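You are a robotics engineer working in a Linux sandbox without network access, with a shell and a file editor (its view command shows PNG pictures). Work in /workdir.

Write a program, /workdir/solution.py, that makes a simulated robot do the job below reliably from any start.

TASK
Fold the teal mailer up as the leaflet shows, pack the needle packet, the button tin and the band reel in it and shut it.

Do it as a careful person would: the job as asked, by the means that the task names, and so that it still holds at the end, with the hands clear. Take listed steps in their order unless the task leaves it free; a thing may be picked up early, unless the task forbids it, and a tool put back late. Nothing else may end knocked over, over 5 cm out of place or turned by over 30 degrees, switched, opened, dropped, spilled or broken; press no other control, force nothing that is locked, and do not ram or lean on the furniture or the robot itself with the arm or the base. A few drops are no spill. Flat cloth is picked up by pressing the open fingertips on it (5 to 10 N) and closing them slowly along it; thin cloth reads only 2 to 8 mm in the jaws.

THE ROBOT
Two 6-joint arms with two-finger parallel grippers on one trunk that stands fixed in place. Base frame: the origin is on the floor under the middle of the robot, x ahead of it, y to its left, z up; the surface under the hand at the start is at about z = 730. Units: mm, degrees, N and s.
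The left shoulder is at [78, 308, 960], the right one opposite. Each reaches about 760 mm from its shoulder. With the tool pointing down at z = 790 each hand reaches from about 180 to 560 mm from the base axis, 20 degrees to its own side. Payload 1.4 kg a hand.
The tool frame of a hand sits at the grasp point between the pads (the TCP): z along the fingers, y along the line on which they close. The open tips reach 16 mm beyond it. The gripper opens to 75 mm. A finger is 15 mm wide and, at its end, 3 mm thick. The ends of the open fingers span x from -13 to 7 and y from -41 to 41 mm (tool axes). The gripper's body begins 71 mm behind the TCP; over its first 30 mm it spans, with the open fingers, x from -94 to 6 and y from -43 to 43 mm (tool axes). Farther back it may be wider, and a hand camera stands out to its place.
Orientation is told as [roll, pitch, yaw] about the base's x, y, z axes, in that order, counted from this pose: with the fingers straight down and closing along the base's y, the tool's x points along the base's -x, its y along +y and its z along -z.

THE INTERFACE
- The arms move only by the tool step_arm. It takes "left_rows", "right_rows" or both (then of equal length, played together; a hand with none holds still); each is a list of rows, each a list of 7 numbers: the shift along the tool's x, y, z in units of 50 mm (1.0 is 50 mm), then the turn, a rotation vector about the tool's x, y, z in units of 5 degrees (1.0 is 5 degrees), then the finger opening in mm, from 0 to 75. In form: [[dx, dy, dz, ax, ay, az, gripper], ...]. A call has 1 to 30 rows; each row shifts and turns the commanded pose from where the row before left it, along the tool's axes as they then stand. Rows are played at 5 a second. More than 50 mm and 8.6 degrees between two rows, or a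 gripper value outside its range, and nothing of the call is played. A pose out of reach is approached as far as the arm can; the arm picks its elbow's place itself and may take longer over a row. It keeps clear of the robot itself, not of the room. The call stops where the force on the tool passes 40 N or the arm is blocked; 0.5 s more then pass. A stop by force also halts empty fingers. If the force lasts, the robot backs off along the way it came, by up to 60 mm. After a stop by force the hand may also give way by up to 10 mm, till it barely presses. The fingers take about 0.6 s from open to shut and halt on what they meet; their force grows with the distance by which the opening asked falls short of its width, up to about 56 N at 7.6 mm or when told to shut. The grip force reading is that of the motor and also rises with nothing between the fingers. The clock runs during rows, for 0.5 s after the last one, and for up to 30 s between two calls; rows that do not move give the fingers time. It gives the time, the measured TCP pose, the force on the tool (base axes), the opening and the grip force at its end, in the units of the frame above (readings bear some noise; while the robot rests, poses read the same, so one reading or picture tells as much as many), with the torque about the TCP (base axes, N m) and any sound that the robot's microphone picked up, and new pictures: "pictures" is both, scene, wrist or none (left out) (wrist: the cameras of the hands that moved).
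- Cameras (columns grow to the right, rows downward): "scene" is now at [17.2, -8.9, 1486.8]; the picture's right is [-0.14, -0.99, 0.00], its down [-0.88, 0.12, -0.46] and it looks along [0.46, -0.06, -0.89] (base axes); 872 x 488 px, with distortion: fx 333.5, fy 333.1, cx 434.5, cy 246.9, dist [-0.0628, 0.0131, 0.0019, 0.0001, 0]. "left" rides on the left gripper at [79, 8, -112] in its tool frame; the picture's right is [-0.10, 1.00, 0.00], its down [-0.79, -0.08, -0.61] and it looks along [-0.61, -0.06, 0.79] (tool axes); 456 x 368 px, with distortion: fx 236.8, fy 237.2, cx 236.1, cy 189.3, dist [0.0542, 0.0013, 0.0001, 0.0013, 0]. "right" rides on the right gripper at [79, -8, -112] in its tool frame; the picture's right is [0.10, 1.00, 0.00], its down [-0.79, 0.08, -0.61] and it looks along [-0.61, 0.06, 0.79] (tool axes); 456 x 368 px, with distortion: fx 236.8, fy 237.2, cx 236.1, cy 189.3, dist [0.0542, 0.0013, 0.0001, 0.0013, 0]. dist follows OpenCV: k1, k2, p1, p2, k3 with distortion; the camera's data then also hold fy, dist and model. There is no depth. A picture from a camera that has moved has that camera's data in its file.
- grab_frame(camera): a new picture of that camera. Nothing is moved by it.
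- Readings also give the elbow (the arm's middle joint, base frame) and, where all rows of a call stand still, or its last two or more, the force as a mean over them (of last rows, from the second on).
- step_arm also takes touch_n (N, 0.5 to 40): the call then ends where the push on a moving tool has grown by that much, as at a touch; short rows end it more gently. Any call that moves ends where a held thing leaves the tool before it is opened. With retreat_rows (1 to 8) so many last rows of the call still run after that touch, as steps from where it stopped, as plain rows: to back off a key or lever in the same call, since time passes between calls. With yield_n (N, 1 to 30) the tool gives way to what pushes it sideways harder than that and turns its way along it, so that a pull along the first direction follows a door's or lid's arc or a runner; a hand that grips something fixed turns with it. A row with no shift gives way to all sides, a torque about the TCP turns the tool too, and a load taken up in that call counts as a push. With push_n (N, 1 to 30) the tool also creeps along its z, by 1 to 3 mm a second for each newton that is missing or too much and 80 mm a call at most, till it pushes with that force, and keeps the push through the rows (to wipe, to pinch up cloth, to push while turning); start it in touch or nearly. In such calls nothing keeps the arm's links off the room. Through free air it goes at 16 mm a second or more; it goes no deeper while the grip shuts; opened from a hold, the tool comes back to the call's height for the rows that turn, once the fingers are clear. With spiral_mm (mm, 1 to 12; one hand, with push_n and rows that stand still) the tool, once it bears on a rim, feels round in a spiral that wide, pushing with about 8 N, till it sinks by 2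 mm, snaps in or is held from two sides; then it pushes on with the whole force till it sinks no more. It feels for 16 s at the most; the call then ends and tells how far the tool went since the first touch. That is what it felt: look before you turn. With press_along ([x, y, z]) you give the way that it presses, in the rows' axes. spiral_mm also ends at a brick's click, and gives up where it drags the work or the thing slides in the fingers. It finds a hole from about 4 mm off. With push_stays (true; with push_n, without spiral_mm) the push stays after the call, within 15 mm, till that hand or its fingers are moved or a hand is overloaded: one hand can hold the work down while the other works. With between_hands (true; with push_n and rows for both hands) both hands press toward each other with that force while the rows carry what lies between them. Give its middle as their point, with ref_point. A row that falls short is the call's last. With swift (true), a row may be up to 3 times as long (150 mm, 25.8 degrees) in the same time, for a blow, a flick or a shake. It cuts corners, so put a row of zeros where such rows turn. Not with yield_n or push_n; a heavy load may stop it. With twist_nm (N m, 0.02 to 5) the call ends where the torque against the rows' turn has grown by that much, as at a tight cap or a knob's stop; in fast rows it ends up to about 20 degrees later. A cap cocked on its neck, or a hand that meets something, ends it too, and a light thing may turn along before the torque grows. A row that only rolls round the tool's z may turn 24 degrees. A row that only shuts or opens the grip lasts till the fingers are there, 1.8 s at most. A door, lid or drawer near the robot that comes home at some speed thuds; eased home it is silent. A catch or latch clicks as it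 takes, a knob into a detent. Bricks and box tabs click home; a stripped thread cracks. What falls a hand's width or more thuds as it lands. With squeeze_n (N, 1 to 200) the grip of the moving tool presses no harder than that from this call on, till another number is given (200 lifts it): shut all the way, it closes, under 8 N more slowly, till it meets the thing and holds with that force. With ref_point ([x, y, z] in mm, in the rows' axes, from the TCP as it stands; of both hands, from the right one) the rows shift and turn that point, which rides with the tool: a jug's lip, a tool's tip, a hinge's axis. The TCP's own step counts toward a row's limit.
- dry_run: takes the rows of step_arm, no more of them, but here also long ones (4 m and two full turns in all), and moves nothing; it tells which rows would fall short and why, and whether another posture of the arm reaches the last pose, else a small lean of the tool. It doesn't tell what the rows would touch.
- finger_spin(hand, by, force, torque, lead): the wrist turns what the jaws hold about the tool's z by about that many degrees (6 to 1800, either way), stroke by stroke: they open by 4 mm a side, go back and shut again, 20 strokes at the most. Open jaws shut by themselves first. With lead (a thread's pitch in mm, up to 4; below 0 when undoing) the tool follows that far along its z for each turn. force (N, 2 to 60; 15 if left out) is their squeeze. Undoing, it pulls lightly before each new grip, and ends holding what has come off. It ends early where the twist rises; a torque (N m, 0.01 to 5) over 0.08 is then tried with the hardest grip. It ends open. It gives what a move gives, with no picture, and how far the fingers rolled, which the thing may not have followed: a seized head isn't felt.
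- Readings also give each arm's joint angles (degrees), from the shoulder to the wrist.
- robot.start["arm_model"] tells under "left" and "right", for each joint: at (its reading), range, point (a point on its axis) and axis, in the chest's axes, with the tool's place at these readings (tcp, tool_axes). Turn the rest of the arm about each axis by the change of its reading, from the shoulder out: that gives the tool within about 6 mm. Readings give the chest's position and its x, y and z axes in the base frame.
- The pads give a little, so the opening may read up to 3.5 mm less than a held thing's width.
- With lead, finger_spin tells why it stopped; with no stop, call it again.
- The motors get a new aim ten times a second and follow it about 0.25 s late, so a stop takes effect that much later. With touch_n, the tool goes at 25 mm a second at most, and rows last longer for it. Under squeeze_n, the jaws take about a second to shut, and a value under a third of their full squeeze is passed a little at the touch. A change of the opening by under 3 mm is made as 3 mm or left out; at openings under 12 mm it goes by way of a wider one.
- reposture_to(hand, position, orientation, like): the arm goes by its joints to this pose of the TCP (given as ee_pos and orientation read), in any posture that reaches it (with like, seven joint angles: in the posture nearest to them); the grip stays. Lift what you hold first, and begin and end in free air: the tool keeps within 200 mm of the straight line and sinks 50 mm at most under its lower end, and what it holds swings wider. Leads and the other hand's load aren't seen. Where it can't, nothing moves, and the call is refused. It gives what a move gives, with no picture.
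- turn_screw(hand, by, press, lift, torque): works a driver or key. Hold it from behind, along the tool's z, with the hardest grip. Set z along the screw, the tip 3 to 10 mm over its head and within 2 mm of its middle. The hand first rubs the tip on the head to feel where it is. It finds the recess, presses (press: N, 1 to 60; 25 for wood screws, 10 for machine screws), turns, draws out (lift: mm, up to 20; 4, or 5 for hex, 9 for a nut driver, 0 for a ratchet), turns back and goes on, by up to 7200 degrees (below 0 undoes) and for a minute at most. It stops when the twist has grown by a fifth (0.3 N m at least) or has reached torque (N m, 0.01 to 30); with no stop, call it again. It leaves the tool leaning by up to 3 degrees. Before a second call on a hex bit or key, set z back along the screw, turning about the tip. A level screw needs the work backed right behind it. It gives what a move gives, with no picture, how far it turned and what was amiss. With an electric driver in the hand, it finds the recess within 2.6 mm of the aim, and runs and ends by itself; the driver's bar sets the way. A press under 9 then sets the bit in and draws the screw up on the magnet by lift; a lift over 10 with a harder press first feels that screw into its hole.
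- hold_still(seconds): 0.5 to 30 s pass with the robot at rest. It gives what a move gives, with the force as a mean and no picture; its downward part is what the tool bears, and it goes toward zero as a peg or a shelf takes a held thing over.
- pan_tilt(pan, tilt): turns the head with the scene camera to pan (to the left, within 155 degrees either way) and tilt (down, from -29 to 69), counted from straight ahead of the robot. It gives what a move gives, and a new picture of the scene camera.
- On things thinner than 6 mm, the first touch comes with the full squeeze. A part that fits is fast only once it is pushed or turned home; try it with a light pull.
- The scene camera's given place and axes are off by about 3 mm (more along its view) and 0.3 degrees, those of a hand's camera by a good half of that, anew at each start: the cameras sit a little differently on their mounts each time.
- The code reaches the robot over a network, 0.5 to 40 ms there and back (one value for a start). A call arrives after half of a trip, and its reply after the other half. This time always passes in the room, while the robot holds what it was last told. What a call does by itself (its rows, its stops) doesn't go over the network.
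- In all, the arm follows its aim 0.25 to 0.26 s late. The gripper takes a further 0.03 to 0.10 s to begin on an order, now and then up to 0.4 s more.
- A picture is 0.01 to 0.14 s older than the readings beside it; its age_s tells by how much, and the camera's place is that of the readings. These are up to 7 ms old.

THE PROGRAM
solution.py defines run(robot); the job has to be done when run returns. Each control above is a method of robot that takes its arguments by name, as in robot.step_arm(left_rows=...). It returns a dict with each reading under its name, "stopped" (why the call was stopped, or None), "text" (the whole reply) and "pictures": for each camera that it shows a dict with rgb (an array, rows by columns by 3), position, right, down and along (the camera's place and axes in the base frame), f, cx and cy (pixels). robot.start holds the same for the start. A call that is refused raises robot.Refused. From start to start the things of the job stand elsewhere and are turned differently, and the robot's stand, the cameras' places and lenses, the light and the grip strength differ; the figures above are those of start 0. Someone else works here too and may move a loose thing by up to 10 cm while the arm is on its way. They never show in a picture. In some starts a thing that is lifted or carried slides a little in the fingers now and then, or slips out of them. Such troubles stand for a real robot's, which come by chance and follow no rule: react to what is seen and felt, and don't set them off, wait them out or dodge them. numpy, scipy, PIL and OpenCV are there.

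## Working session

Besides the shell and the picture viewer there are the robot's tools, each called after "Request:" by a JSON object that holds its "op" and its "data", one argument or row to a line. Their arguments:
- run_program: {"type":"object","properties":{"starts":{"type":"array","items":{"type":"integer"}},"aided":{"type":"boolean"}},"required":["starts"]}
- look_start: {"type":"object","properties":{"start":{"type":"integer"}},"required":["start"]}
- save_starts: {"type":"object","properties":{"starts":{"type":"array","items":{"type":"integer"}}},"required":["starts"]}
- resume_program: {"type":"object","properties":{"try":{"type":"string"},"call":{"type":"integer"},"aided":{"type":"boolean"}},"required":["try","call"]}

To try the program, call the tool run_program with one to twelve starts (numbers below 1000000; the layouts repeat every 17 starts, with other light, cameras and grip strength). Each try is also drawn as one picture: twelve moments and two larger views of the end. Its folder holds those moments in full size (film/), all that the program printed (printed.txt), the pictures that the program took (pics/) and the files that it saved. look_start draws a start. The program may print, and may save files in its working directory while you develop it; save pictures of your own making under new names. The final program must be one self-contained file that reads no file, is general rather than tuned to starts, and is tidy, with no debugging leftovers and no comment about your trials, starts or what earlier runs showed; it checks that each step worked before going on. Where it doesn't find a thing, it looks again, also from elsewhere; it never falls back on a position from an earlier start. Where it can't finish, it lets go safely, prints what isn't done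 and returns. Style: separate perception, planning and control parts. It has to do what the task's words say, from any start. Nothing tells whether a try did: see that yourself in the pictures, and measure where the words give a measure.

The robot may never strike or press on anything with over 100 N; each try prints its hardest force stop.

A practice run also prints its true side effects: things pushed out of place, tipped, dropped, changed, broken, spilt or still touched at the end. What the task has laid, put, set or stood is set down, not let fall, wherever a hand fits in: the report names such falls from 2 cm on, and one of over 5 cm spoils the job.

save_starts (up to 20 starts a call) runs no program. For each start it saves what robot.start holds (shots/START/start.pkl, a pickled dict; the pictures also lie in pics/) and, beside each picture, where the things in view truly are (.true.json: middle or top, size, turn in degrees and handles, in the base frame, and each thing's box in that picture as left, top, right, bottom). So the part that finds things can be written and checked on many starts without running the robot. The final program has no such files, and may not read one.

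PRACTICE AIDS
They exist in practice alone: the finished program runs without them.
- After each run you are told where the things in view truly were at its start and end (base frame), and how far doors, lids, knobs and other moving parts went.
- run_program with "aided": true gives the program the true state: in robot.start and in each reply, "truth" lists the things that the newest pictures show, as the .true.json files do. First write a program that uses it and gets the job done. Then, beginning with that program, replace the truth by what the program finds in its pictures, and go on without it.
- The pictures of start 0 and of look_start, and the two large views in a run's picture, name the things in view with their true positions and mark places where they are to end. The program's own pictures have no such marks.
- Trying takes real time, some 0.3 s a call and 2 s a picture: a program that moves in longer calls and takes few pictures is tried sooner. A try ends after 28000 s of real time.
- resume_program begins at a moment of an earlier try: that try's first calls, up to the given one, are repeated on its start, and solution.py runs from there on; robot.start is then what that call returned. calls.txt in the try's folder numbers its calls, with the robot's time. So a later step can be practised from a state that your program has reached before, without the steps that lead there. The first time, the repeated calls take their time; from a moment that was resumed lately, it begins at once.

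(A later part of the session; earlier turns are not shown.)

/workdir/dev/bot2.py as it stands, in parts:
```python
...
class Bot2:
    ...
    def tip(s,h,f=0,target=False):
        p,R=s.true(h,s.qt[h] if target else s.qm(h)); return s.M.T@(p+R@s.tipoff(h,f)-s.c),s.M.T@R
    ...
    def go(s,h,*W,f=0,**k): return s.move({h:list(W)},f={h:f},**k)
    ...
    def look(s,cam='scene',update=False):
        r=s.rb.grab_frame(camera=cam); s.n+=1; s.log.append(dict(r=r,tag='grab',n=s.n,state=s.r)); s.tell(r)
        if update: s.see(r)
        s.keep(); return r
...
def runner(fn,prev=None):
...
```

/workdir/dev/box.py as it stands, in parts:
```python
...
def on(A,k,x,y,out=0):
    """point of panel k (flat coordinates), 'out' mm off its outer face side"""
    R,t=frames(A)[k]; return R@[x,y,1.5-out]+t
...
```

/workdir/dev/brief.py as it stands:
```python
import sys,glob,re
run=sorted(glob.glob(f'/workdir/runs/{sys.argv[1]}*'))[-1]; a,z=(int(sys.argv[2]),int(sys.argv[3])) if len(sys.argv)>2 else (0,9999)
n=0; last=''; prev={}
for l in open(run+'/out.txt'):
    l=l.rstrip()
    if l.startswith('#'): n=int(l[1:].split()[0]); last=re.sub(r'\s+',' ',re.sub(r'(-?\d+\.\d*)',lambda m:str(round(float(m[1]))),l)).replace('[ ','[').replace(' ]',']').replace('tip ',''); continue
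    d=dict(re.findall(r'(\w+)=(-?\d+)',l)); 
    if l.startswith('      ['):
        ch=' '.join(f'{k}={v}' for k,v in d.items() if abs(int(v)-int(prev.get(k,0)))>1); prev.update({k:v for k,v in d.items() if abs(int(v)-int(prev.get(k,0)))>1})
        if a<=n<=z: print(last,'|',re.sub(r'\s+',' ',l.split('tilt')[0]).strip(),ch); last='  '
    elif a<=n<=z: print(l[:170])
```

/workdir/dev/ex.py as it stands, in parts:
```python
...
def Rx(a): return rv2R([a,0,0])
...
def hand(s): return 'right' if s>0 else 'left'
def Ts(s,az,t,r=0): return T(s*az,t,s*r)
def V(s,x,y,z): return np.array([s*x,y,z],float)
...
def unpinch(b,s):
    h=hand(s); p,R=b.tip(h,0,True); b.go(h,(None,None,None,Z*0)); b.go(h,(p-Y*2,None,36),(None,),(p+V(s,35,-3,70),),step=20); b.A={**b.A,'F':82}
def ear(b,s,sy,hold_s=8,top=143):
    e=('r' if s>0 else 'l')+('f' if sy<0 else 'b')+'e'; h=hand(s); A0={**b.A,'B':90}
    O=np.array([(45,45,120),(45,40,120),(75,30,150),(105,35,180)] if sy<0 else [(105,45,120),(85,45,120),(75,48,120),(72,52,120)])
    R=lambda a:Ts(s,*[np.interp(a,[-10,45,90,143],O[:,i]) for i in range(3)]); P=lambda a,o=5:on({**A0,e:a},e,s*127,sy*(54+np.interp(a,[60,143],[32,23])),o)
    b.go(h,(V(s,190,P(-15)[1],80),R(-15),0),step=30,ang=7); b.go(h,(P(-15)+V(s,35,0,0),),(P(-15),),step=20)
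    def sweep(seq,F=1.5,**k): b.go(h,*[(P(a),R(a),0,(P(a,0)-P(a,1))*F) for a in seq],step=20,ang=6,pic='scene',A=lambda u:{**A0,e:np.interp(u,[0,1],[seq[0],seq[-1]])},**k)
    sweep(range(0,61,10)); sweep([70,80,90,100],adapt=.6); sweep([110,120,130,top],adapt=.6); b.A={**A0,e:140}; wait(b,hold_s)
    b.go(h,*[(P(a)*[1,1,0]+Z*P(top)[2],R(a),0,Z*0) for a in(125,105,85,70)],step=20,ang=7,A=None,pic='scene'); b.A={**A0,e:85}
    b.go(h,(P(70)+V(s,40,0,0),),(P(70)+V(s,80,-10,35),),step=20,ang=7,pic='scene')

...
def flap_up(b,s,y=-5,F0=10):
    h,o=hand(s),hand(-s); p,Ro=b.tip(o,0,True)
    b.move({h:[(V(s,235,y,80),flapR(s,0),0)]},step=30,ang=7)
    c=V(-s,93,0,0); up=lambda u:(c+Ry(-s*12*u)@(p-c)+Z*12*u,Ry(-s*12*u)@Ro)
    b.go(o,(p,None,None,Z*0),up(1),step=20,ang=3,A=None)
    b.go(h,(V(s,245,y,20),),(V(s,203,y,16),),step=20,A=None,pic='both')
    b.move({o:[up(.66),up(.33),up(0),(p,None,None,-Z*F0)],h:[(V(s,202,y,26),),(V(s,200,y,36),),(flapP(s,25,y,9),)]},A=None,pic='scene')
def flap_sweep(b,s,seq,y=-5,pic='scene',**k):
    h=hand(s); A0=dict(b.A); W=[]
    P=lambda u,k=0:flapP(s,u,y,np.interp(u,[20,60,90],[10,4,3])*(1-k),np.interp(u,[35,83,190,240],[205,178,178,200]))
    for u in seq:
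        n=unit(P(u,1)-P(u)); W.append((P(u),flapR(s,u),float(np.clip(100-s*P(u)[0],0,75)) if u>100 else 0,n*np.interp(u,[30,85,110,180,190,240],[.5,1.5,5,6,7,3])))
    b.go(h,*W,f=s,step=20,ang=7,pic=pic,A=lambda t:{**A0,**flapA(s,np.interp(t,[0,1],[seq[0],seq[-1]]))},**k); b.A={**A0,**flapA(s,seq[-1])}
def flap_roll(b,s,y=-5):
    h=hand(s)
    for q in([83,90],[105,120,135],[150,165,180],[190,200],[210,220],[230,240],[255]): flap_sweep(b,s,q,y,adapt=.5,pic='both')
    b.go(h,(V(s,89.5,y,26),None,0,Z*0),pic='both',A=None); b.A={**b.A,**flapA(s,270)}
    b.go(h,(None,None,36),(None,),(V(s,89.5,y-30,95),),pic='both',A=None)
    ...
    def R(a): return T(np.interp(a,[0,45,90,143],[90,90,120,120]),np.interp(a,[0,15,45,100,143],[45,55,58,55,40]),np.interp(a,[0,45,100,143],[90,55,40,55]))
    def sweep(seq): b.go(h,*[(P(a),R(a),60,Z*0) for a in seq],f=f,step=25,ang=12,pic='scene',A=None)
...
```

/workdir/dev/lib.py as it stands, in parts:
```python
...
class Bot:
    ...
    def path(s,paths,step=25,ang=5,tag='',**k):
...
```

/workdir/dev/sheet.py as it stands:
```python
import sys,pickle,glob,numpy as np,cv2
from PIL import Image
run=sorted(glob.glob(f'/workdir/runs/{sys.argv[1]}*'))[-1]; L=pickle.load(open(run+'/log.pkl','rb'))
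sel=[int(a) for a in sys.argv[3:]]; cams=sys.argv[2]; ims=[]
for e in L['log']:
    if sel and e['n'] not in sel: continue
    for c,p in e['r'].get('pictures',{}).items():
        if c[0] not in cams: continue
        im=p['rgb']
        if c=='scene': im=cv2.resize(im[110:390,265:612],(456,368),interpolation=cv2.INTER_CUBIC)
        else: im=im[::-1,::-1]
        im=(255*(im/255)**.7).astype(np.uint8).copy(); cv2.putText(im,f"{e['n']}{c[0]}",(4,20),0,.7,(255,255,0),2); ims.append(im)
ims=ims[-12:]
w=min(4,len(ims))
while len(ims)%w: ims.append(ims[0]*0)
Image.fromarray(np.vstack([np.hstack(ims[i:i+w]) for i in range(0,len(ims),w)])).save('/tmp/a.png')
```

View /workdir/start0/pics/000_scene.png

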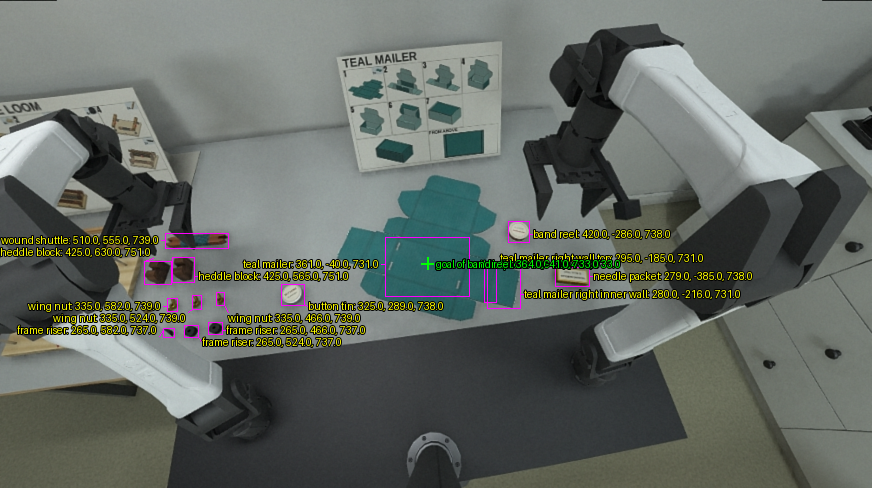

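```bash
cd /workdir; python3 dev/brief.py 046 | cut -c1-200 | head -190
```

```text
#43 r [53 -71 115] err [-2 4 3] F [-2 -2 -5] o 61 | [0. 0. 2.] 1.0 B=135 Lid=8
#45 r [55 98 171] err [0 -1 -1] F [0 1 0] o 61 | [0. 0. 2.] 1.0 B=77 Lid=1
#48 r [-18 52 52] err [2 -2 -2] F [-1 -2 -1] o 0 | [0. 0. 2.] 1.0 B=97
#49 r [-18 34 48] err [2 -1 -2] F [-3 -2 -2] o 0 | [0. 0. 2.] 1.0 B=117
#50 r [-18 21 40] err [2 1 -1] F [-2 -3 -2] o 0 | [0. 0. 2.] 1.0 B=135
#51 r [-18 20 36] err [2 3 1] F [-4 -3 -6] o 0 | [0. 0. 1.] 1.0 B=137 lbe=-2 rbe=-2
  ang 134.10146165803914
  ang 138.87713443272418
  ang 141.30912624407725
  ang 146.17367088210457
  ang 149.43201655726367
#55 r [-22 30 16] err [-2 16 -15] F [-1 -9 -16] o 0 | [ 0.2 -2.2 1. ] 0.0 B=143 lbe=-14 rbe=-14
#59 r [-19 71 50] err [1 -1 -1] F [0 1 1] o 0 | [ 0.3 -4.5 2. ] 0.0 B=82 lbe=-1 rbe=-1
#60 r [160 81 192] err [0 1 2] F [-2 0 -2] o 60 | [ 0.3 -4.5 2. ] 0.0 
#62 l [-179 -20 100] err [1 0 0] F [0 0 1] o 70 | [ 0.3 -4.5 2. ] 0.0 
#65 r [56 68 184] err [0 1 -1] F [-1 0 0] o 2 | [-0.3 -1.4 2. ] -1.0 B=85
#67 r [-55 188 183] err [0 2 0] F [-2 0 0] o 2 | [-57.2 83.5 4. ] 30.0 B=78
   | [-57.2 83.5 4. ] 30.0 
#70 r [54 89 229] err [1 1 -4] F [-1 1 1] o 2 | [ 1.3 -17. 50. ] 0.0 B=71 Tk=-2
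#71 l [-50 -105 8] err [0 -1 -2] F [1 2 -4] o 73 | [ 1.3 -17. 50. ] 0.0 
#72 l [-51 -100 4] err [-1 -2 -4] F [1 2 -2] o 73 | [-0.9 -5. 11. ] 0.0 B=87
#74 r [150 0 120] err [0 0 0] F [0 0 -1] o 54 | [-0.9 -5. 11. ] 0.0 B=79
#76 r [40 -5 -1] err [5 -5 -6] F [-1 0 -23] o 54 | [-0.9 -5. 1. ] 0.0 F=21
#78 l [-51 -98 8] err [-1 1 -1] F [-1 -2 7] o 73 | [0. 0. 1.] 0.0 F=23
#79 l [-52 -92 26] err [-2 4 2] F [0 0 4] o 73 | [0. 0. 1.] 0.0 F=37
#80 l [-52 -90 34] err [-2 0 -3] F [0 0 5] o 71 | [0. 0. 1.] 0.0 F=45
#81 l [-52 -86 39] err [-2 -8 -7] F [0 3 3] o 68 | [0. 0. 1.] 0.0 F=51
#82 l [-52 -73 44] err [-2 -7 -6] F [0 6 -1] o 63 | [0. 0. 1.] 0.0 F=69
#83 l [-52 -59 48] err [-2 -4 -3] F [1 7 -2] o 58 | [0. 0. 1.] 0.0 F=87
#84 l [-51 -89 38] err [-1 1 1] F [0 0 2] o 72 | [0. 0. 1.] 0.0 F=51
#85 l [-53 -98 22] err [-3 -1 -2] F [0 -1 2] o 72 | [0. 0. 1.] 0.0 F=42
#88 r [180 -8 0] err [5 -8 -5] F [-1 0 -24] o 72 | [0. 0. 2.] 0.0 
#90 l [35 -97 24] err [0 0 0] F [0 0 0] o 72 | [0. 0. 2.] 0.0 
#91 l [37 -81 45] err [2 -3 -1] F [-1 1 0] o 69 | [0. 0. 7.] 0.0 F=57 ri=2 ro=-2
#92 l [35 -59 48] err [0 -4 -3] F [0 4 -2] o 58 | [-0. 1. 2.] 0.0 F=86
#93 l [35 -46 47] err [0 -4 -3] F [0 5 -2] o 53 | [-0. 1. 2.] -1.0 F=102
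#94 l [34 -31 45] err [-1 -1 -1] F [0 5 -4] o 47 | [-0. 1. 1.] -1.0 F=120
#95 l [34 -19 38] err [-1 0 1] F [1 4 -5] o 40 | [-0. 2. 1.] -1.0 F=135
#96 l [33 -18 36] err [3 -1 1] F [0 4 -8] o 40 | [-0. 2. 1.] -1.0 F=138 lfe=-3 rfe=-3
  ang 135.6886492994145
  ang 140.44840123914193
  ang 143.0480299635397
  ang 145.95354643547498
  ang 147.82320093624978
#100 l [31 -14 27] err [1 0 -4] F [0 7 -19] o 40 | [-0. 2. 1.] -1.0 F=148 lfe=-24 rfe=-24
#104 l [34 -54 52] err [-1 3 0] F [-1 -2 3] o 58 | [-0. 2. 2.] -1.0 F=93 lfe=-10 rfe=-10
#105 l [35 -74 47] err [0 0 -1] F [-1 -2 3] o 66 | [-0. 2. 2.] -1.0 F=86
#106 l [-120 -99 121] err [0 1 1] F [-1 -1 3] o 0 | [-0. 2. 2.] -1.0 
#107 r [176 2 76] err [1 2 1] F [1 0 1] o 72 | [-0. 2. 2.] -1.0 
#111 r [36 -56 26] err [1 1 0] F [-1 0 -2] o 2 | [ 0. -1. 2.] -1.0 F=89
#114 r [42 -79 24] err [3 0 -2] F [-1 0 -10] o 2 | [ 1.3 -25. 2. ] 3.0 B=77
   | [ 1.3 -25. 2. ] 3.0 
#118 l [-111 -22 35] err [2 2 2] F [0 0 1] o 0 | [0. 0. 1.] 0.0 lfe=71
#119 l [-89 -18 28] err [0 -1 -2] F [1 -1 0] o 0 | [0. 0. 1.] 0.0 lfe=105
#120 l [-65 -31 25] err [-2 -4 0] F [2 -1 -1] o 0 | [0. 0. 1.] 0.0 lfe=149
#122 l [-107 -21 23] err [0 0 -2] F [-1 0 1] o 0 | [0. 0. 1.] 0.0 lfe=89
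#123 l [-187 -31 67] err [0 0 0] F [-1 -1 2] o 0 | [0. 0. 1.] 0.0 
#126 l [-117 40 38] err [-4 16 4] F [3 -3 -1] o 0 | [0. 0. 2.] 0.0 B=94 lbe=34
#127 l [-105 46 33] err [-16 29 4] F [8 -4 -3] o 0 | [-0. -1. 2.] 0.0 
#128 l [-82 51 26] err [-18 24 2] F [12 -3 -4] o 0 | [ 8. -8. 1.] -2.0 F=92
#130 l [-108 32 27] err [-1 12 3] F [-2 -3 1] o 0 | [ 3. -16. 2.] 2.0 lbe=25
#131 l [-188 10 66] err [0 -1 -1] F [-1 -1 1] o 0 | [ 3. -16. 2.] 2.0 B=82 lbe=16
#139 l [-37 -56 24] err [-2 -1 -2] F [0 0 -8] o 2 | [-0. -2. 1.] 0.0 B=79 F=90
   | [-0. -2. 1.] 0.0 
#143 r [112 -26 35] err [-1 -1 1] F [0 0 2] o 0 | [0. 0. 1.] 0.0 rfe=59
#144 r [90 -18 28] err [1 -1 -1] F [-3 0 -1] o 0 | [0. 0. 2.] 0.0 rfe=98
#145 r [65 -30 24] err [1 -2 0] F [-2 -1 0] o 0 | [0. 0. 2.] 0.0 rfe=147
#147 r [106 -22 26] err [-1 -1 1] F [1 0 1] o 0 | [0. 0. 2.] 0.0 rfe=88
#148 r [188 -32 68] err [1 0 0] F [0 0 1] o 0 | [0. 0. 2.] 0.0 
#151 r [114 23 33] err [1 -2 -1] F [-3 0 -1] o 0 | [0. 0. 2.] 0.0 B=93 rbe=59
#152 r [88 18 31] err [0 1 2] F [-3 1 -2] o 0 | [0. 0. 2.] 0.0 B=81 rbe=96
#153 r [64 29 25] err [1 2 1] F [-3 2 -1] o 0 | [0. 0. 1.] 0.0 B=73 rbe=131
#155 r [107 23 25] err [0 2 0] F [1 0 1] o 0 | [0. 0. 2.] 0.0 rbe=78
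#156 r [188 10 68] err [0 -1 0] F [1 1 1] o 0 | [0. 0. 2.] 0.0 
#160 r [204 -6 16] err [2 -1 0] F [-2 1 -1] o 0 | [-3. -3. 27.] 0.0 F=87 lo=6 lt=3
#161 r [200 -6 39] err [2 -1 -1] F [-1 0 0] o 0 | [-1. 2. 2.] 0.0 F=90 lt=1 ri=8 ro=17 rt=8
#162 r [119 -5 92] err [0 0 5] F [-3 1 -2] o 0 | [-1. 2. 2.] 0.0 rbe=82 ri=6 ro=70
#163 r [93 -7 89] err [-3 -2 2] F [-3 1 -3] o 0 | [-1. 2. 2.] 0.0 rbe=88 ri=4 ro=87 rt=5
#164 r [74 -8 82] err [-6 -3 0] F [-2 1 -5] o 20 | [-1. 2. 1.] 0.0 rbe=93 rfe=90 ri=12 ro=90 rt=39
#165 r [71 -7 68] err [0 -2 0] F [0 2 -10] o 28 | [-1. 2. 1.] 0.0 rbe=97 ri=32 rt=67
#166 r [73 -5 60] err [6 0 0] F [2 2 -8] o 33 | [-1. 2. 1.] 0.0 rbe=93 ri=70 rt=58
#167 r [68 -2 50] err [6 3 2] F [2 2 -8] o 36 | [-1. 2. 1.] 0.0 rbe=89 ri=88 ro=88 rt=53
#168 r [64 2 39] err [-1 7 5] F [1 3 -8] o 36 | [-1. 2. 1.] 0.0 ri=98 rt=48
#169 r [67 2 38] err [-6 7 8] F [1 4 -11] o 27 | [-1. 2. 1.] 0.0 ri=103
#170 r [85 2 37] err [-4 7 11] F [-1 4 -10] o 13 | [-1. 2. 1.] 0.0 ri=121 ro=90
#171 r [91 -37 95] err [1 -2 0] F [0 0 0] o 36 | [0. 2. 2.] 0.0 rbe=78 rfe=88 ri=61 ro=50 rt=33
```

```bash
cd /workdir; cat >> dev/ex.py <<'E'

def WP(s,B,x=84,y=160): return on({'B':B},'B',s*x,y)
def WR(s,B): return Rx(B-90)@Ts(s,90,60,0)
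def wing_hold(b,s,B0=79,B1=86,F=8):
    h=hand(s); R=WR(s,B0+3); P=WP(s,B0)
    b.go(h,(P-R[:,2]*85,R,75),step=30,ang=7,pic='wrist'); b.go(h,(P,),step=20); b.go(h,(None,None,0),A=None)
    b.go(h,(WP(s,B1),WR(s,B1)),(None,None,None,-Z*F),step=10,A=None,pic='both'); b.A={**b.A,'B':B1}
def wing_free(b,s):
    h=hand(s); p,R=b.tip(h,0,True); b.go(h,(None,None,None,Z*0)); b.go(h,(None,None,50),(None,),(p-R[:,2]*85,),A=None)
E
python3 - <<'E'
import re
s=open('/workdir/dev/ex.py').read()
s=s.replace("A0={**b.A,'B':90}\n    O=np","A0={**b.A,'B':90 if sy<0 else b.A['B']}\n    O=np")
open('/workdir/dev/ex.py','w').write(s)
E
cat > solution.py <<'E'
import sys; sys.path.insert(0,'/workdir/dev')
from ex import *
def main(b):
    b.A={'B':79,'F':90,'lfe':88,'rfe':88,'lbe':16}
    wing_hold(b,1)
    unpinch(b,-1); b.A['F']=88; b.look('scene',True)
    ear(b,-1,1)
    b.go('left',(V(-1,210,20,100),Ts(-1,50,40,30),0),step=30,ang=7)
    b.go('right',(WP(1,90),WR(1,90)),A=None); b.A['B']=90
    flap_up(b,-1)
    flap_sweep(b,-1,[45,55,65,75]); flap_roll(b,-1)
run=runner(main,('046_start14',148))
E
python3 dev/stub.py 046:148
```

```text
   near before 153 6 {'r:rw': (-1, 5)}
   near before 154 6 {'r:rw': (-1, 5)}
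   near before 156 16 {'r:rw': (-1, 15), 'l:lw': (2, 7)}
   joint before 156 left 4 4.0
   near before 157 5 {'r:rw': (-1, 4)}
   joint before 157 left 4 8.0
   near before 158 7 {'r:rw': (-1, 6)}
   near before 159 4 {'r:rw': (-1, 3)}
   near before 160 4 {'r:rw': (-1, 3)}
   near before 163 6 {'r:rw': (-1, 5)}
   near before 164 11 {'r:rw': (-1, 10)}
   near before 166 5 {'r:rw': (-1, 4)}
   near before 170 6 {'r:rw': (-1, 5)}
   near before 171 2 {'r:rw': (-1, 1)}
   near before 172 4 {'r:rw': (-1, 3)}
   near before 173 4 {'r:rw': (-1, 3)}
   near before 174 3 {'r:rw': (-1, 2)}
   near before 175 2 {'r:rw': (-1, 1)}
   near before 176 2 {'r:rw': (-1, 1)}
   near before 177 1 {'l:li': (6, 0), 'r:rw': (-1, 0)}
last #179 l tip [-77.9 -23.4 119.7] err [11.6 11.6 24.7] F [-2.3 -1.3 -0.4] o 36.0
```

Request:
{"op": "resume_program", "data": {
  "try": "046_start14",
  "call": 148,
  "aided": true
}}

```text
start 14: the program ran to its end; ended at 359 s after 31 calls; force stops 0; side effects: parcel right dust is still touched; picture: runs/047_start14/film.png
truly, at the start (base frame, mm): teal mailer middle [373.0, -12.0, 731.0], turned -94.0 degrees; needle packet middle [395.0, -305.0, 738.0], turned -67.0 degrees; teal mailer inside top [377.0, -13.0, 733.0], turned -94.0 degrees; button tin middle [302.0, 300.0, 738.0], turned -44.0 degrees; band reel middle [483.0, -226.0, 738.0], turned -127.0 degrees; teal mailer left front ear middle [298.0, 108.0, 731.0], turned to -0.0 degrees (shut 90.0, open 0.0); teal mailer left outer wall middle [382.0, 112.0, 731.0], turned to -0.0 degrees (shut 90.0, open 0.0); teal mailer front wall middle [288.0, -6.0, 731.0], turned to 0.0 degrees (shut 90.0, open 0.0); teal mailer left wall top middle [385.0, 147.0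, 731.0], turned to 0.0 degrees (shut 90.0, open 0.0); teal mailer left inner wall middle [388.0, 181.0, 731.0], turned to 0.0 degrees (shut 90.0, open 0.0); teal mailer left back ear middle [465.0, 95.0, 731.0], turned to 0.0 degrees (shut 90.0, open 0.0); teal mailer back wall middle [458.0, -19.0, 731.0], turned to -0.0 degrees (shut 90.0, open 0.0); teal mailer right front ear middle [280.0, -119.0, 731.0], turned to -0.0 degrees (shut 90.0, open 0.0); teal mailer right outer wall middle [363.0, -137.0, 731.0], turned to -0.0 degrees (shut 90.0, open 0.0); teal mailer left lid wing middle [550.0, 79.0, 731.0], turned to 0.0 degrees (shut 90.0, open 0.0); teal mailer lid middle [542.0, -26.0, 731.0], turned to -0.0 degrees (shut 90.0, open 0.0)
truly, at the end (base frame, mm): teal mailer middle [395.0, -4.0, 732.0], turned -89.0 degrees; needle packet middle [403.0, -317.0, 738.0], turned -67.0 degrees; teal mailer inside top [399.0, -4.0, 733.0], turned -89.0 degrees; button tin middle [302.0, 300.0, 738.0], turned -44.0 degrees; band reel middle [544.0, -326.0, 738.0], turned -123.0 degrees; teal mailer right lid wing middle [457.0, -109.0, 847.0], turned to 2.1 degrees (shut 90.0, open 0.0); teal mailer left front ear middle [359.0, 92.0, 764.0], turned to 71.5 degrees (shut 90.0, open 0.0); teal mailer right back ear middle [454.0, -117.0, 761.0], turned to -1.0 degrees (shut 90.0, open 0.0); teal mailer left lid wing middle [455.0, 102.0, 847.0], turned to -1.3 degrees (shut 90.0, open 0.0); teal mailer lid middle [456.0, -3.0, 847.0], turned to 4.2 degrees (shut 90.0, open 0.0); teal mailer left back ear middle [443.0, 109.0, 762.0], turned to 16.6 degrees (shut 90.0, open 0.0); teal mailer left outer wall middle [393.0, 120.0, 732.0], turned to 0.0 degrees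 (shut 90.0, open 0.0); teal mailer front wall middle [338.0, -6.0, 763.0], turned to 84.7 degrees (shut 90.0, open 0.0); teal mailer right front ear middle [364.0, -96.0, 764.0], turned to 87.3 degrees (shut 90.0, open 0.0); teal mailer left wall top middle [392.0, 155.0, 733.0], turned to 28.3 degrees (shut 90.0, open 0.0); teal mailer back wall middle [452.0, -3.0, 763.0], turned to 84.6 degrees (shut 90.0, open 0.0)
truly, parts that move: teal mailer left front ear turns from 90 (shut) to 0 (open) degrees: -0 at the start, -24.1 to 149.9 on the way, 71.5 at the end; teal mailer left outer wall turns from 90 (shut) to 0 (open) degrees: -0 at the start, -0.6 to 4.4 on the way, 0 at the end; teal mailer front wall turns from 90 (shut) to 0 (open) degrees: 0 at the start, 0 to 147.6 on the way, 84.7 at the end; teal mailer left wall top turns from 90 (shut) to 0 (open) degrees: 0 at the start, -0.9 to 28.3 on the way, 28.3 at the end; teal mailer left inner wall turns from 90 (shut) to 0 (open) degrees: 0 at the start, -0.7 to 13.1 on the way, -0.7 at the end; teal mailer left back ear turns from 90 (shut) to 0 (open) degrees: 0 at the start, -13.8 to 34.6 on the way, 16.6 at the end; teal mailer back wall turns from 90 (shut) to 0 (open) degrees: -0 at the start, -0 to 143 on the way, 84.6 at the end; teal mailer right front ear turns from 90 (shut) to 0 (open) degrees: -0 at the start, -24.1 to 147.9 on the way, 87.3 at the end
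```

```bash
cd /workdir; python3 dev/brief.py 047 | cut -c1-200
```

```text
#149 r [158 79 148] err [0 -1 0] F [-1 0 -1] o 75 | [0. 0. 1.] 0.0 B=79 F=90 lbe=16 lfe=89 rfe=88
#152 r [86 62 101] err [2 1 -6] F [-1 0 -8] o 2 | [0. 0. 1.] 0.0 B=86
#154 l [-69 -56 96] err [1 0 0] F [-1 0 3] o 36 | [0. 0. 2.] 0.0 F=86
#158 l [-109 24 37] err [4 -2 1] F [0 0 0] o 0 | [ 10. -18. 3.] 9.0 B=82 lbe=20 lw=-2 Lid=3 rw=10
#159 l [-89 21 32] err [-1 2 0] F [1 0 0] o 0 | [ 15. -24. 3.] 13.0 lbe=16 rw=13
#160 l [-65 37 28] err [-1 7 2] F [1 0 -1] o 0 | [ 14. -24. 3.] 12.0 lbe=18
#162 l [-108 25 27] err [0 2 1] F [-1 -1 1] o 0 | [ 10. -19. 2.] 9.0 rw=9
#163 l [-188 12 66] err [0 -2 -4] F [-2 -1 2] o 0 | [ 8. -16. 2.] 6.0 rw=7
#168 l [-203 -6 15] err [0 -1 -1] F [1 0 0] o 0 | [ 2. -3. 32.] 1.0 B=87 rw=1 ro=3
#169 l [-200 -6 35] err [-2 -2 -5] F [0 -1 0] o 0 | [ 2. -10. 2.] -1.0 B=85 li=13 lo=4 lt=27
#170 l [-116 -7 91] err [3 -2 4] F [2 1 -2] o 0 | [ 4. -13. 2.] 1.0 
#171 l [-90 -7 89] err [6 -2 3] F [1 1 -1] o 0 | [ 4. -13. 2.] 1.0 
#172 l [-77 -17 73] err [3 -12 -9] F [0 0 -1] o 20 | [ 4. -13. 2.] 1.0 
#173 l [-93 -21 47] err [-22 -16 -20] F [0 0 -1] o 28 | [ 4. -13. 2.] 1.0 lfe=75
#174 l [-91 -17 46] err [-24 -12 -15] F [0 0 1] o 33 | [ 4. -13. 2.] 1.0 lfe=72
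#175 l [-78 -6 46] err [-16 -1 -3] F [0 0 0] o 36 | [ 4. -13. 2.] 1.0 
#176 l [-66 4 41] err [-1 9 7] F [1 1 -2] o 36 | [ 4. -13. 2.] 1.0 
#177 l [-70 4 38] err [4 9 8] F [1 2 -4] o 26 | [ 4. -13. 2.] 1.0 
#178 l [-89 -5 26] err [0 0 0] F [0 1 -3] o 0 | [ 4. -13. 2.] 1.0 
#179 l [-90 -35 94] err [-1 0 -1] F [0 -1 2] o 36 | [ 3. -13. 2.] 1.0 
```

```bash
cd /workdir; python3 dev/sheet.py 047 srl 149 152 154 158 159 168 169
```

```text
(no output)
```

View /tmp/a.png

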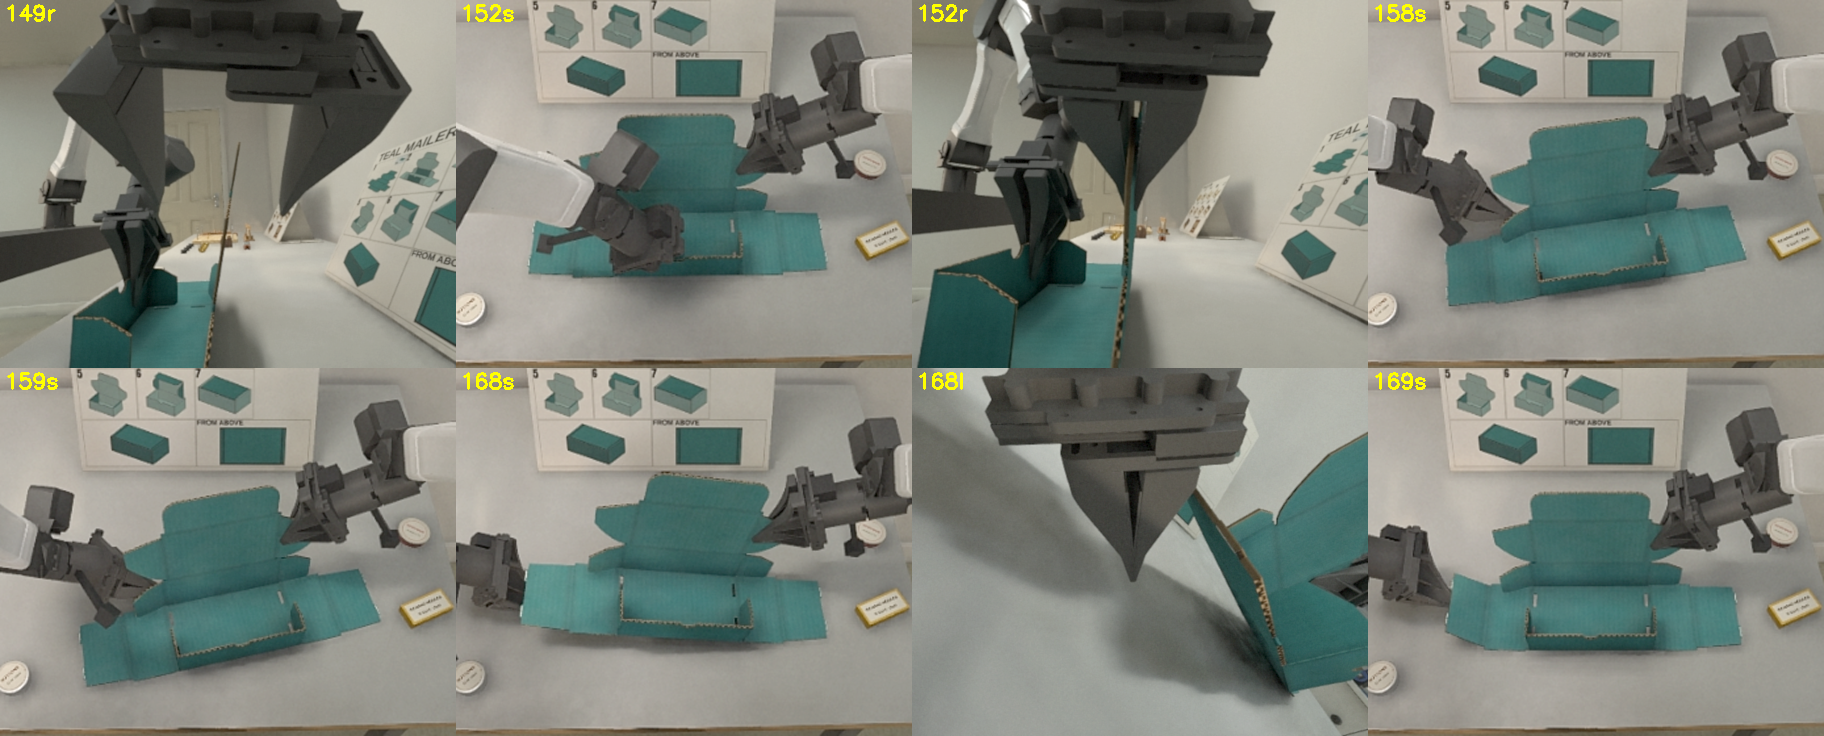

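```bash
cd /workdir; python3 - <<'E'
s=open('/workdir/dev/ex.py').read()
s=s.replace("def WP(s,B,x=84,y=160)","def WP(s,B,x=48,y=192)")
s=s.replace("b.go(h,(P-R[:,2]*85,R,75),step=30,ang=7,pic='wrist')","b.go(h,(P-R[:,2]*100,R,75),step=30,ang=7,pic='wrist')").replace("(p-R[:,2]*85,),A=None)","(p-R[:,2]*100,),A=None)")
s=s.replace("sweep(range(0,61,10)); sweep([70,80,90,100],adapt=.6); sweep([110,120,130,top],adapt=.6)","sweep([0,10,20])\n    for q in([30,40],[50,60],[70,80],[90,100],[110,120],[130,top]): sweep(q,adapt=.6)\n    pass")
open('/workdir/dev/ex.py','w').write(s)
E
python3 dev/stub.py 046:148 | grep -v "r:rw': (-1, [0-9]*)}$"
```

```text
   near before 156 16 {'r:Lid': (-1, 15), 'r:Tk': (-2, 15), 'r:rw': (-1, 0), 'l:lw': (2, 7)}
   joint before 156 left 4 4.0
   joint before 157 left 4 8.0
last #183 l tip [-77.9 -23.4 119.7] err [11.6 11.6 24.7] F [-2.3 -1.3 -0.4] o 36.0
```

Request:
{"op": "resume_program", "data": {
  "try": "046_start14",
  "call": 148,
  "aided": true
}}

```text
start 14: the program ran to its end; ended at 361 s after 35 calls; force stops 0; side effects: parcel lid is still touched; parcel flap is still touched; picture: runs/048_start14/film.png
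truly, at the start (base frame, mm): teal mailer middle [373.0, -12.0, 731.0], turned -94.0 degrees; needle packet middle [395.0, -305.0, 738.0], turned -67.0 degrees; teal mailer inside top [377.0, -13.0, 733.0], turned -94.0 degrees; button tin middle [302.0, 300.0, 738.0], turned -44.0 degrees; band reel middle [483.0, -226.0, 738.0], turned -127.0 degrees; teal mailer left front ear middle [298.0, 108.0, 731.0], turned to -0.0 degrees (shut 90.0, open 0.0); teal mailer left outer wall middle [382.0, 112.0, 731.0], turned to -0.0 degrees (shut 90.0, open 0.0); teal mailer front wall middle [288.0, -6.0, 731.0], turned to 0.0 degrees (shut 90.0, open 0.0); teal mailer left wall top middle [385.0, 147.0, 731.0], turned to 0.0 degrees (shut 90.0, open 0.0); teal mailer left inner wall middle [388.0, 181.0, 731.0], turned to 0.0 degrees (shut 90.0, open 0.0); teal mailer left back ear middle [465.0, 95.0, 731.0], turned to 0.0 degrees (shut 90.0, open 0.0); teal mailer back wall middle [458.0, -19.0, 731.0], turned to -0.0 degrees (shut 90.0, open 0.0); teal mailer right front ear middle [280.0, -119.0, 731.0], turned to -0.0 degrees (shut 90.0, open 0.0); teal mailer right outer wall middle [363.0, -137.0, 731.0], turned to -0.0 degrees (shut 90.0, open 0.0); teal mailer left lid wing middle [550.0, 79.0, 731.0], turned to 0.0 degrees (shut 90.0, open 0.0); teal mailer lid middle [542.0, -26.0, 731.0], turned to -0.0 degrees (shut 90.0, open 0.0)
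truly, at the end (base frame, mm): teal mailer middle [403.0, 1.0, 732.0], turned -90.0 degrees; needle packet middle [403.0, -317.0, 738.0], turned -67.0 degrees; teal mailer inside top [407.0, 1.0, 733.0], turned -90.0 degrees; button tin middle [302.0, 300.0, 738.0], turned -44.0 degrees; band reel middle [544.0, -326.0, 738.0], turned -123.0 degrees; teal mailer right lid wing middle [460.0, -104.0, 847.0], turned to 0.0 degrees (shut 90.0, open 0.0); teal mailer left inner wall middle [404.0, 108.0, 804.0], turned to 41.3 degrees (shut 90.0, open 0.0); teal mailer lid middle [461.0, 1.0, 847.0], turned to 2.7 degrees (shut 90.0, open 0.0); teal mailer left front ear middle [372.0, 92.0, 763.0], turned to 88.6 degrees (shut 90.0, open 0.0); teal mailer tuck flap middle [460.0, 1.0, 927.0], turned to 1.0 degrees (shut 90.0, open 0.0); teal mailer left wall top middle [404.0, 134.0, 783.0], turned to 55.0 degrees (shut 90.0, open 0.0); teal mailer left outer wall middle [404.0, 115.0, 756.0], turned to 50.0 degrees (shut 90.0, open 0.0); teal mailer left lid wing middle [462.0, 106.0, 847.0], turned to -1.3 degrees (shut 90.0, open 0.0); teal mailer left back ear middle [435.0, 92.0, 763.0], turned to 87.7 degrees (shut 90.0, open 0.0); teal mailer front wall middle [347.0, 2.0, 763.0], turned to 86.0 degrees (shut 90.0, open 0.0); teal mailer right back ear middle [459.0, -113.0, 762.0], turned to -0.9 degrees (shut 90.0, open 0.0)
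truly, parts that move: teal mailer left front ear turns from 90 (shut) to 0 (open) degrees: -0 at the start, -0 to 90.5 on the way, 88.6 at the end; teal mailer left outer wall turns from 90 (shut) to 0 (open) degrees: -0 at the start, -0 to 90.4 on the way, 50 at the end; teal mailer front wall turns from 90 (shut) to 0 (open) degrees: 0 at the start, 0 to 89.8 on the way, 86 at the end; teal mailer left wall top turns from 90 (shut) to 0 (open) degrees: 0 at the start, 0 to 98.5 on the way, 55 at the end; teal mailer left inner wall turns from 90 (shut) to 0 (open) degrees: 0 at the start, 0 to 84.8 on the way, 41.3 at the end; teal mailer left back ear turns from 90 (shut) to 0 (open) degrees: 0 at the start, 0 to 148.1 on the way, 87.7 at the end; teal mailer back wall turns from 90 (shut) to 0 (open) degrees: -0 at the start, -0 to 88.2 on the way, 88 at the end; teal mailer right front ear turns from 90 (shut) to 0 (open) degrees: -0 at the start, -0 to 87.6 on the way, 87.4 at the end
```

```bash
cd /workdir; python3 dev/brief.py 048 | cut -c1-200
```

```text
#149 r [135 87 187] err [0 -1 0] F [0 0 -1] o 75 | [0. 0. 1.] 0.0 B=79 F=90 lbe=16 lfe=89 rfe=88
#152 r [51 66 137] err [3 2 -3] F [-1 0 -9] o 2 | [0. 0. 1.] 0.0 B=85 Lid=2
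#154 l [-68 -55 97] err [2 1 1] F [-2 0 3] o 36 | [0. 0. 2.] 0.0 F=86
#158 l [-126 47 33] err [1 -1 -1] F [0 -1 1] o 0 | [-1. -1. 2.] -1.0 lbe=31
#159 l [-122 36 34] err [0 -1 -1] F [1 -1 -1] o 0 | [-1. -1. 2.] -1.0 lbe=49
#160 l [-113 26 35] err [0 -1 0] F [2 0 -1] o 0 | [-1. -1. 2.] -1.0 lbe=68
#161 l [-100 19 35] err [1 -1 1] F [2 0 -1] o 0 | [-1. -1. 2.] -1.0 lbe=88
#162 l [-87 20 34] err [1 2 3] F [2 0 -1] o 0 | [-1. -1. 2.] -1.0 lbe=107
#163 l [-76 22 30] err [0 1 0] F [2 1 -1] o 0 | [-1. -1. 2.] -1.0 lbe=122
#164 l [-65 32 26] err [-2 2 -1] F [2 1 -1] o 0 | [-1. -1. 2.] -1.0 lbe=148
#166 l [-107 26 27] err [0 2 1] F [-1 0 1] o 0 | [-1. -1. 2.] -1.0 lbe=88
#167 l [-188 12 68] err [-1 -1 -2] F [-1 0 1] o 0 | [-1. -1. 2.] -1.0 
#172 l [-203 -6 16] err [0 -1 0] F [0 0 0] o 0 | [-0. -4. 30.] -1.0 B=88
#173 l [-200 -6 38] err [-1 -1 -3] F [1 -1 0] o 0 | [-3. -4. 2.] 0.0 li=8 lo=21 lt=9
#174 l [-118 -4 90] err [1 1 3] F [2 0 -2] o 0 | [-3. -4. 2.] 0.0 li=5 lo=76 lt=6
#175 l [-95 -5 88] err [1 0 1] F [4 1 -3] o 0 | [-3. -4. 2.] 0.0 lbe=90 lo=90 lt=8
#176 l [-76 -7 82] err [3 -2 -1] F [2 -1 -2] o 20 | [-3. -4. 1.] 0.0 li=12 lt=48
#177 l [-74 -7 63] err [-4 -2 -4] F [-1 0 -5] o 28 | [-3. -4. 1.] 0.0 lo=87 lt=95
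#178 l [-76 -7 57] err [-9 -2 -4] F [-1 0 -6] o 34 | [-3. -4. 1.] 0.0 li=35 lt=92
#179 l [-72 -6 46] err [-9 -2 -3] F [-1 1 -5] o 37 | [-3. -4. 1.] 0.0 li=45 lo=89 lt=98
#180 l [-69 -4 35] err [-4 1 1] F [0 2 -6] o 37 | [-3. -4. 1.] 0.0 li=49
#181 l [-74 -4 32] err [0 2 2] F [0 2 -6] o 24 | [-3. -4. 1.] 0.0 li=59
#182 l [-88 -4 32] err [1 1 6] F [0 3 -6] o 17 | [-3. -4. 1.] 0.0 li=85 lt=81
#183 l [-89 -35 95] err [1 0 0] F [0 -1 2] o 36 | [-2. -5. 2.] 0.0 lbe=88 li=41 lo=50 lt=55
```

```bash
cd /workdir; python3 dev/sheet.py 048 sl 177 179 180 181 182 183; python3 - <<'E'
import pickle
L=pickle.load(open('/workdir/runs/048_start14/log.pkl','rb'))['log']
for e in L[-4:]:
    r=e['r']; print(e['n'],r['left_opening'],r['left_grasp_force'],r['time'],[k for k in r if not k.startswith(('left','right'))]); print(r['text'][-300:])
E
```

```text
180 36.8 0.3 357.6 ['stopped', 'text', 'time', 'chest position', 'chest axes', 'head pan, tilt', 'truth', 'pictures']
.3
right_joint angles: [15.4, 33.3, 0.0, 97.6, 25.0, 32.8, -59.0]
right_elbow: [218.9, -255.9, 1180.8]
left joints allow a turn about the tool's z of: [150.0, -90.0]
chest position: [-0.2, 0.1, 960.0]
chest axes: [[1.0, 0.0, 0.0002], [0.0, 1.0, 0.0], [-0.0002, 0.0, 1.0]]
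head pan, tilt: [-1.2, 57.0]
181 24.4 0.4 358.4 ['stopped', 'text', 'time', 'chest position', 'chest axes', 'head pan, tilt', 'truth', 'pictures']
.1
right_joint angles: [15.4, 33.3, 0.0, 97.6, 25.0, 32.8, -59.0]
right_elbow: [218.9, -255.9, 1180.8]
left joints allow a turn about the tool's z of: [150.0, -90.0]
chest position: [-0.2, 0.1, 960.0]
chest axes: [[1.0, 0.0, 0.0002], [0.0, 1.0, 0.0], [-0.0002, 0.0, 1.0]]
head pan, tilt: [-1.2, 57.0]
182 16.9 53.1 359.3 ['stopped', 'text', 'time', 'chest position', 'chest axes', 'head pan, tilt', 'truth', 'pictures']
t_joint angles: [15.4, 33.4, 0.0, 97.6, 25.0, 32.8, -59.1]
right_elbow: [219.1, -256.2, 1179.9]
left joints allow a turn about the tool's z of: [150.0, -90.0]
chest position: [-0.4, 0.2, 960.0]
chest axes: [[1.0, 0.0, 0.0004], [0.0, 1.0, -0.0001], [-0.0004, 0.0001, 1.0]]
head pan, tilt: [-1.2, 57.0]
183 36.0 0.1 361.3 ['stopped', 'text', 'time', 'chest position', 'chest axes', 'head pan, tilt', 'truth', 'pictures']
.2
right_joint angles: [15.4, 33.4, 0.0, 97.5, 25.0, 32.8, -59.1]
right_elbow: [219.1, -256.2, 1179.9]
left joints allow a turn about the tool's z of: [160.0, -80.0]
chest position: [-0.1, 0.1, 960.0]
chest axes: [[1.0, 0.0, 0.0001], [0.0, 1.0, 0.0], [-0.0001, 0.0, 1.0]]
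head pan, tilt: [-1.2, 57.0]
```

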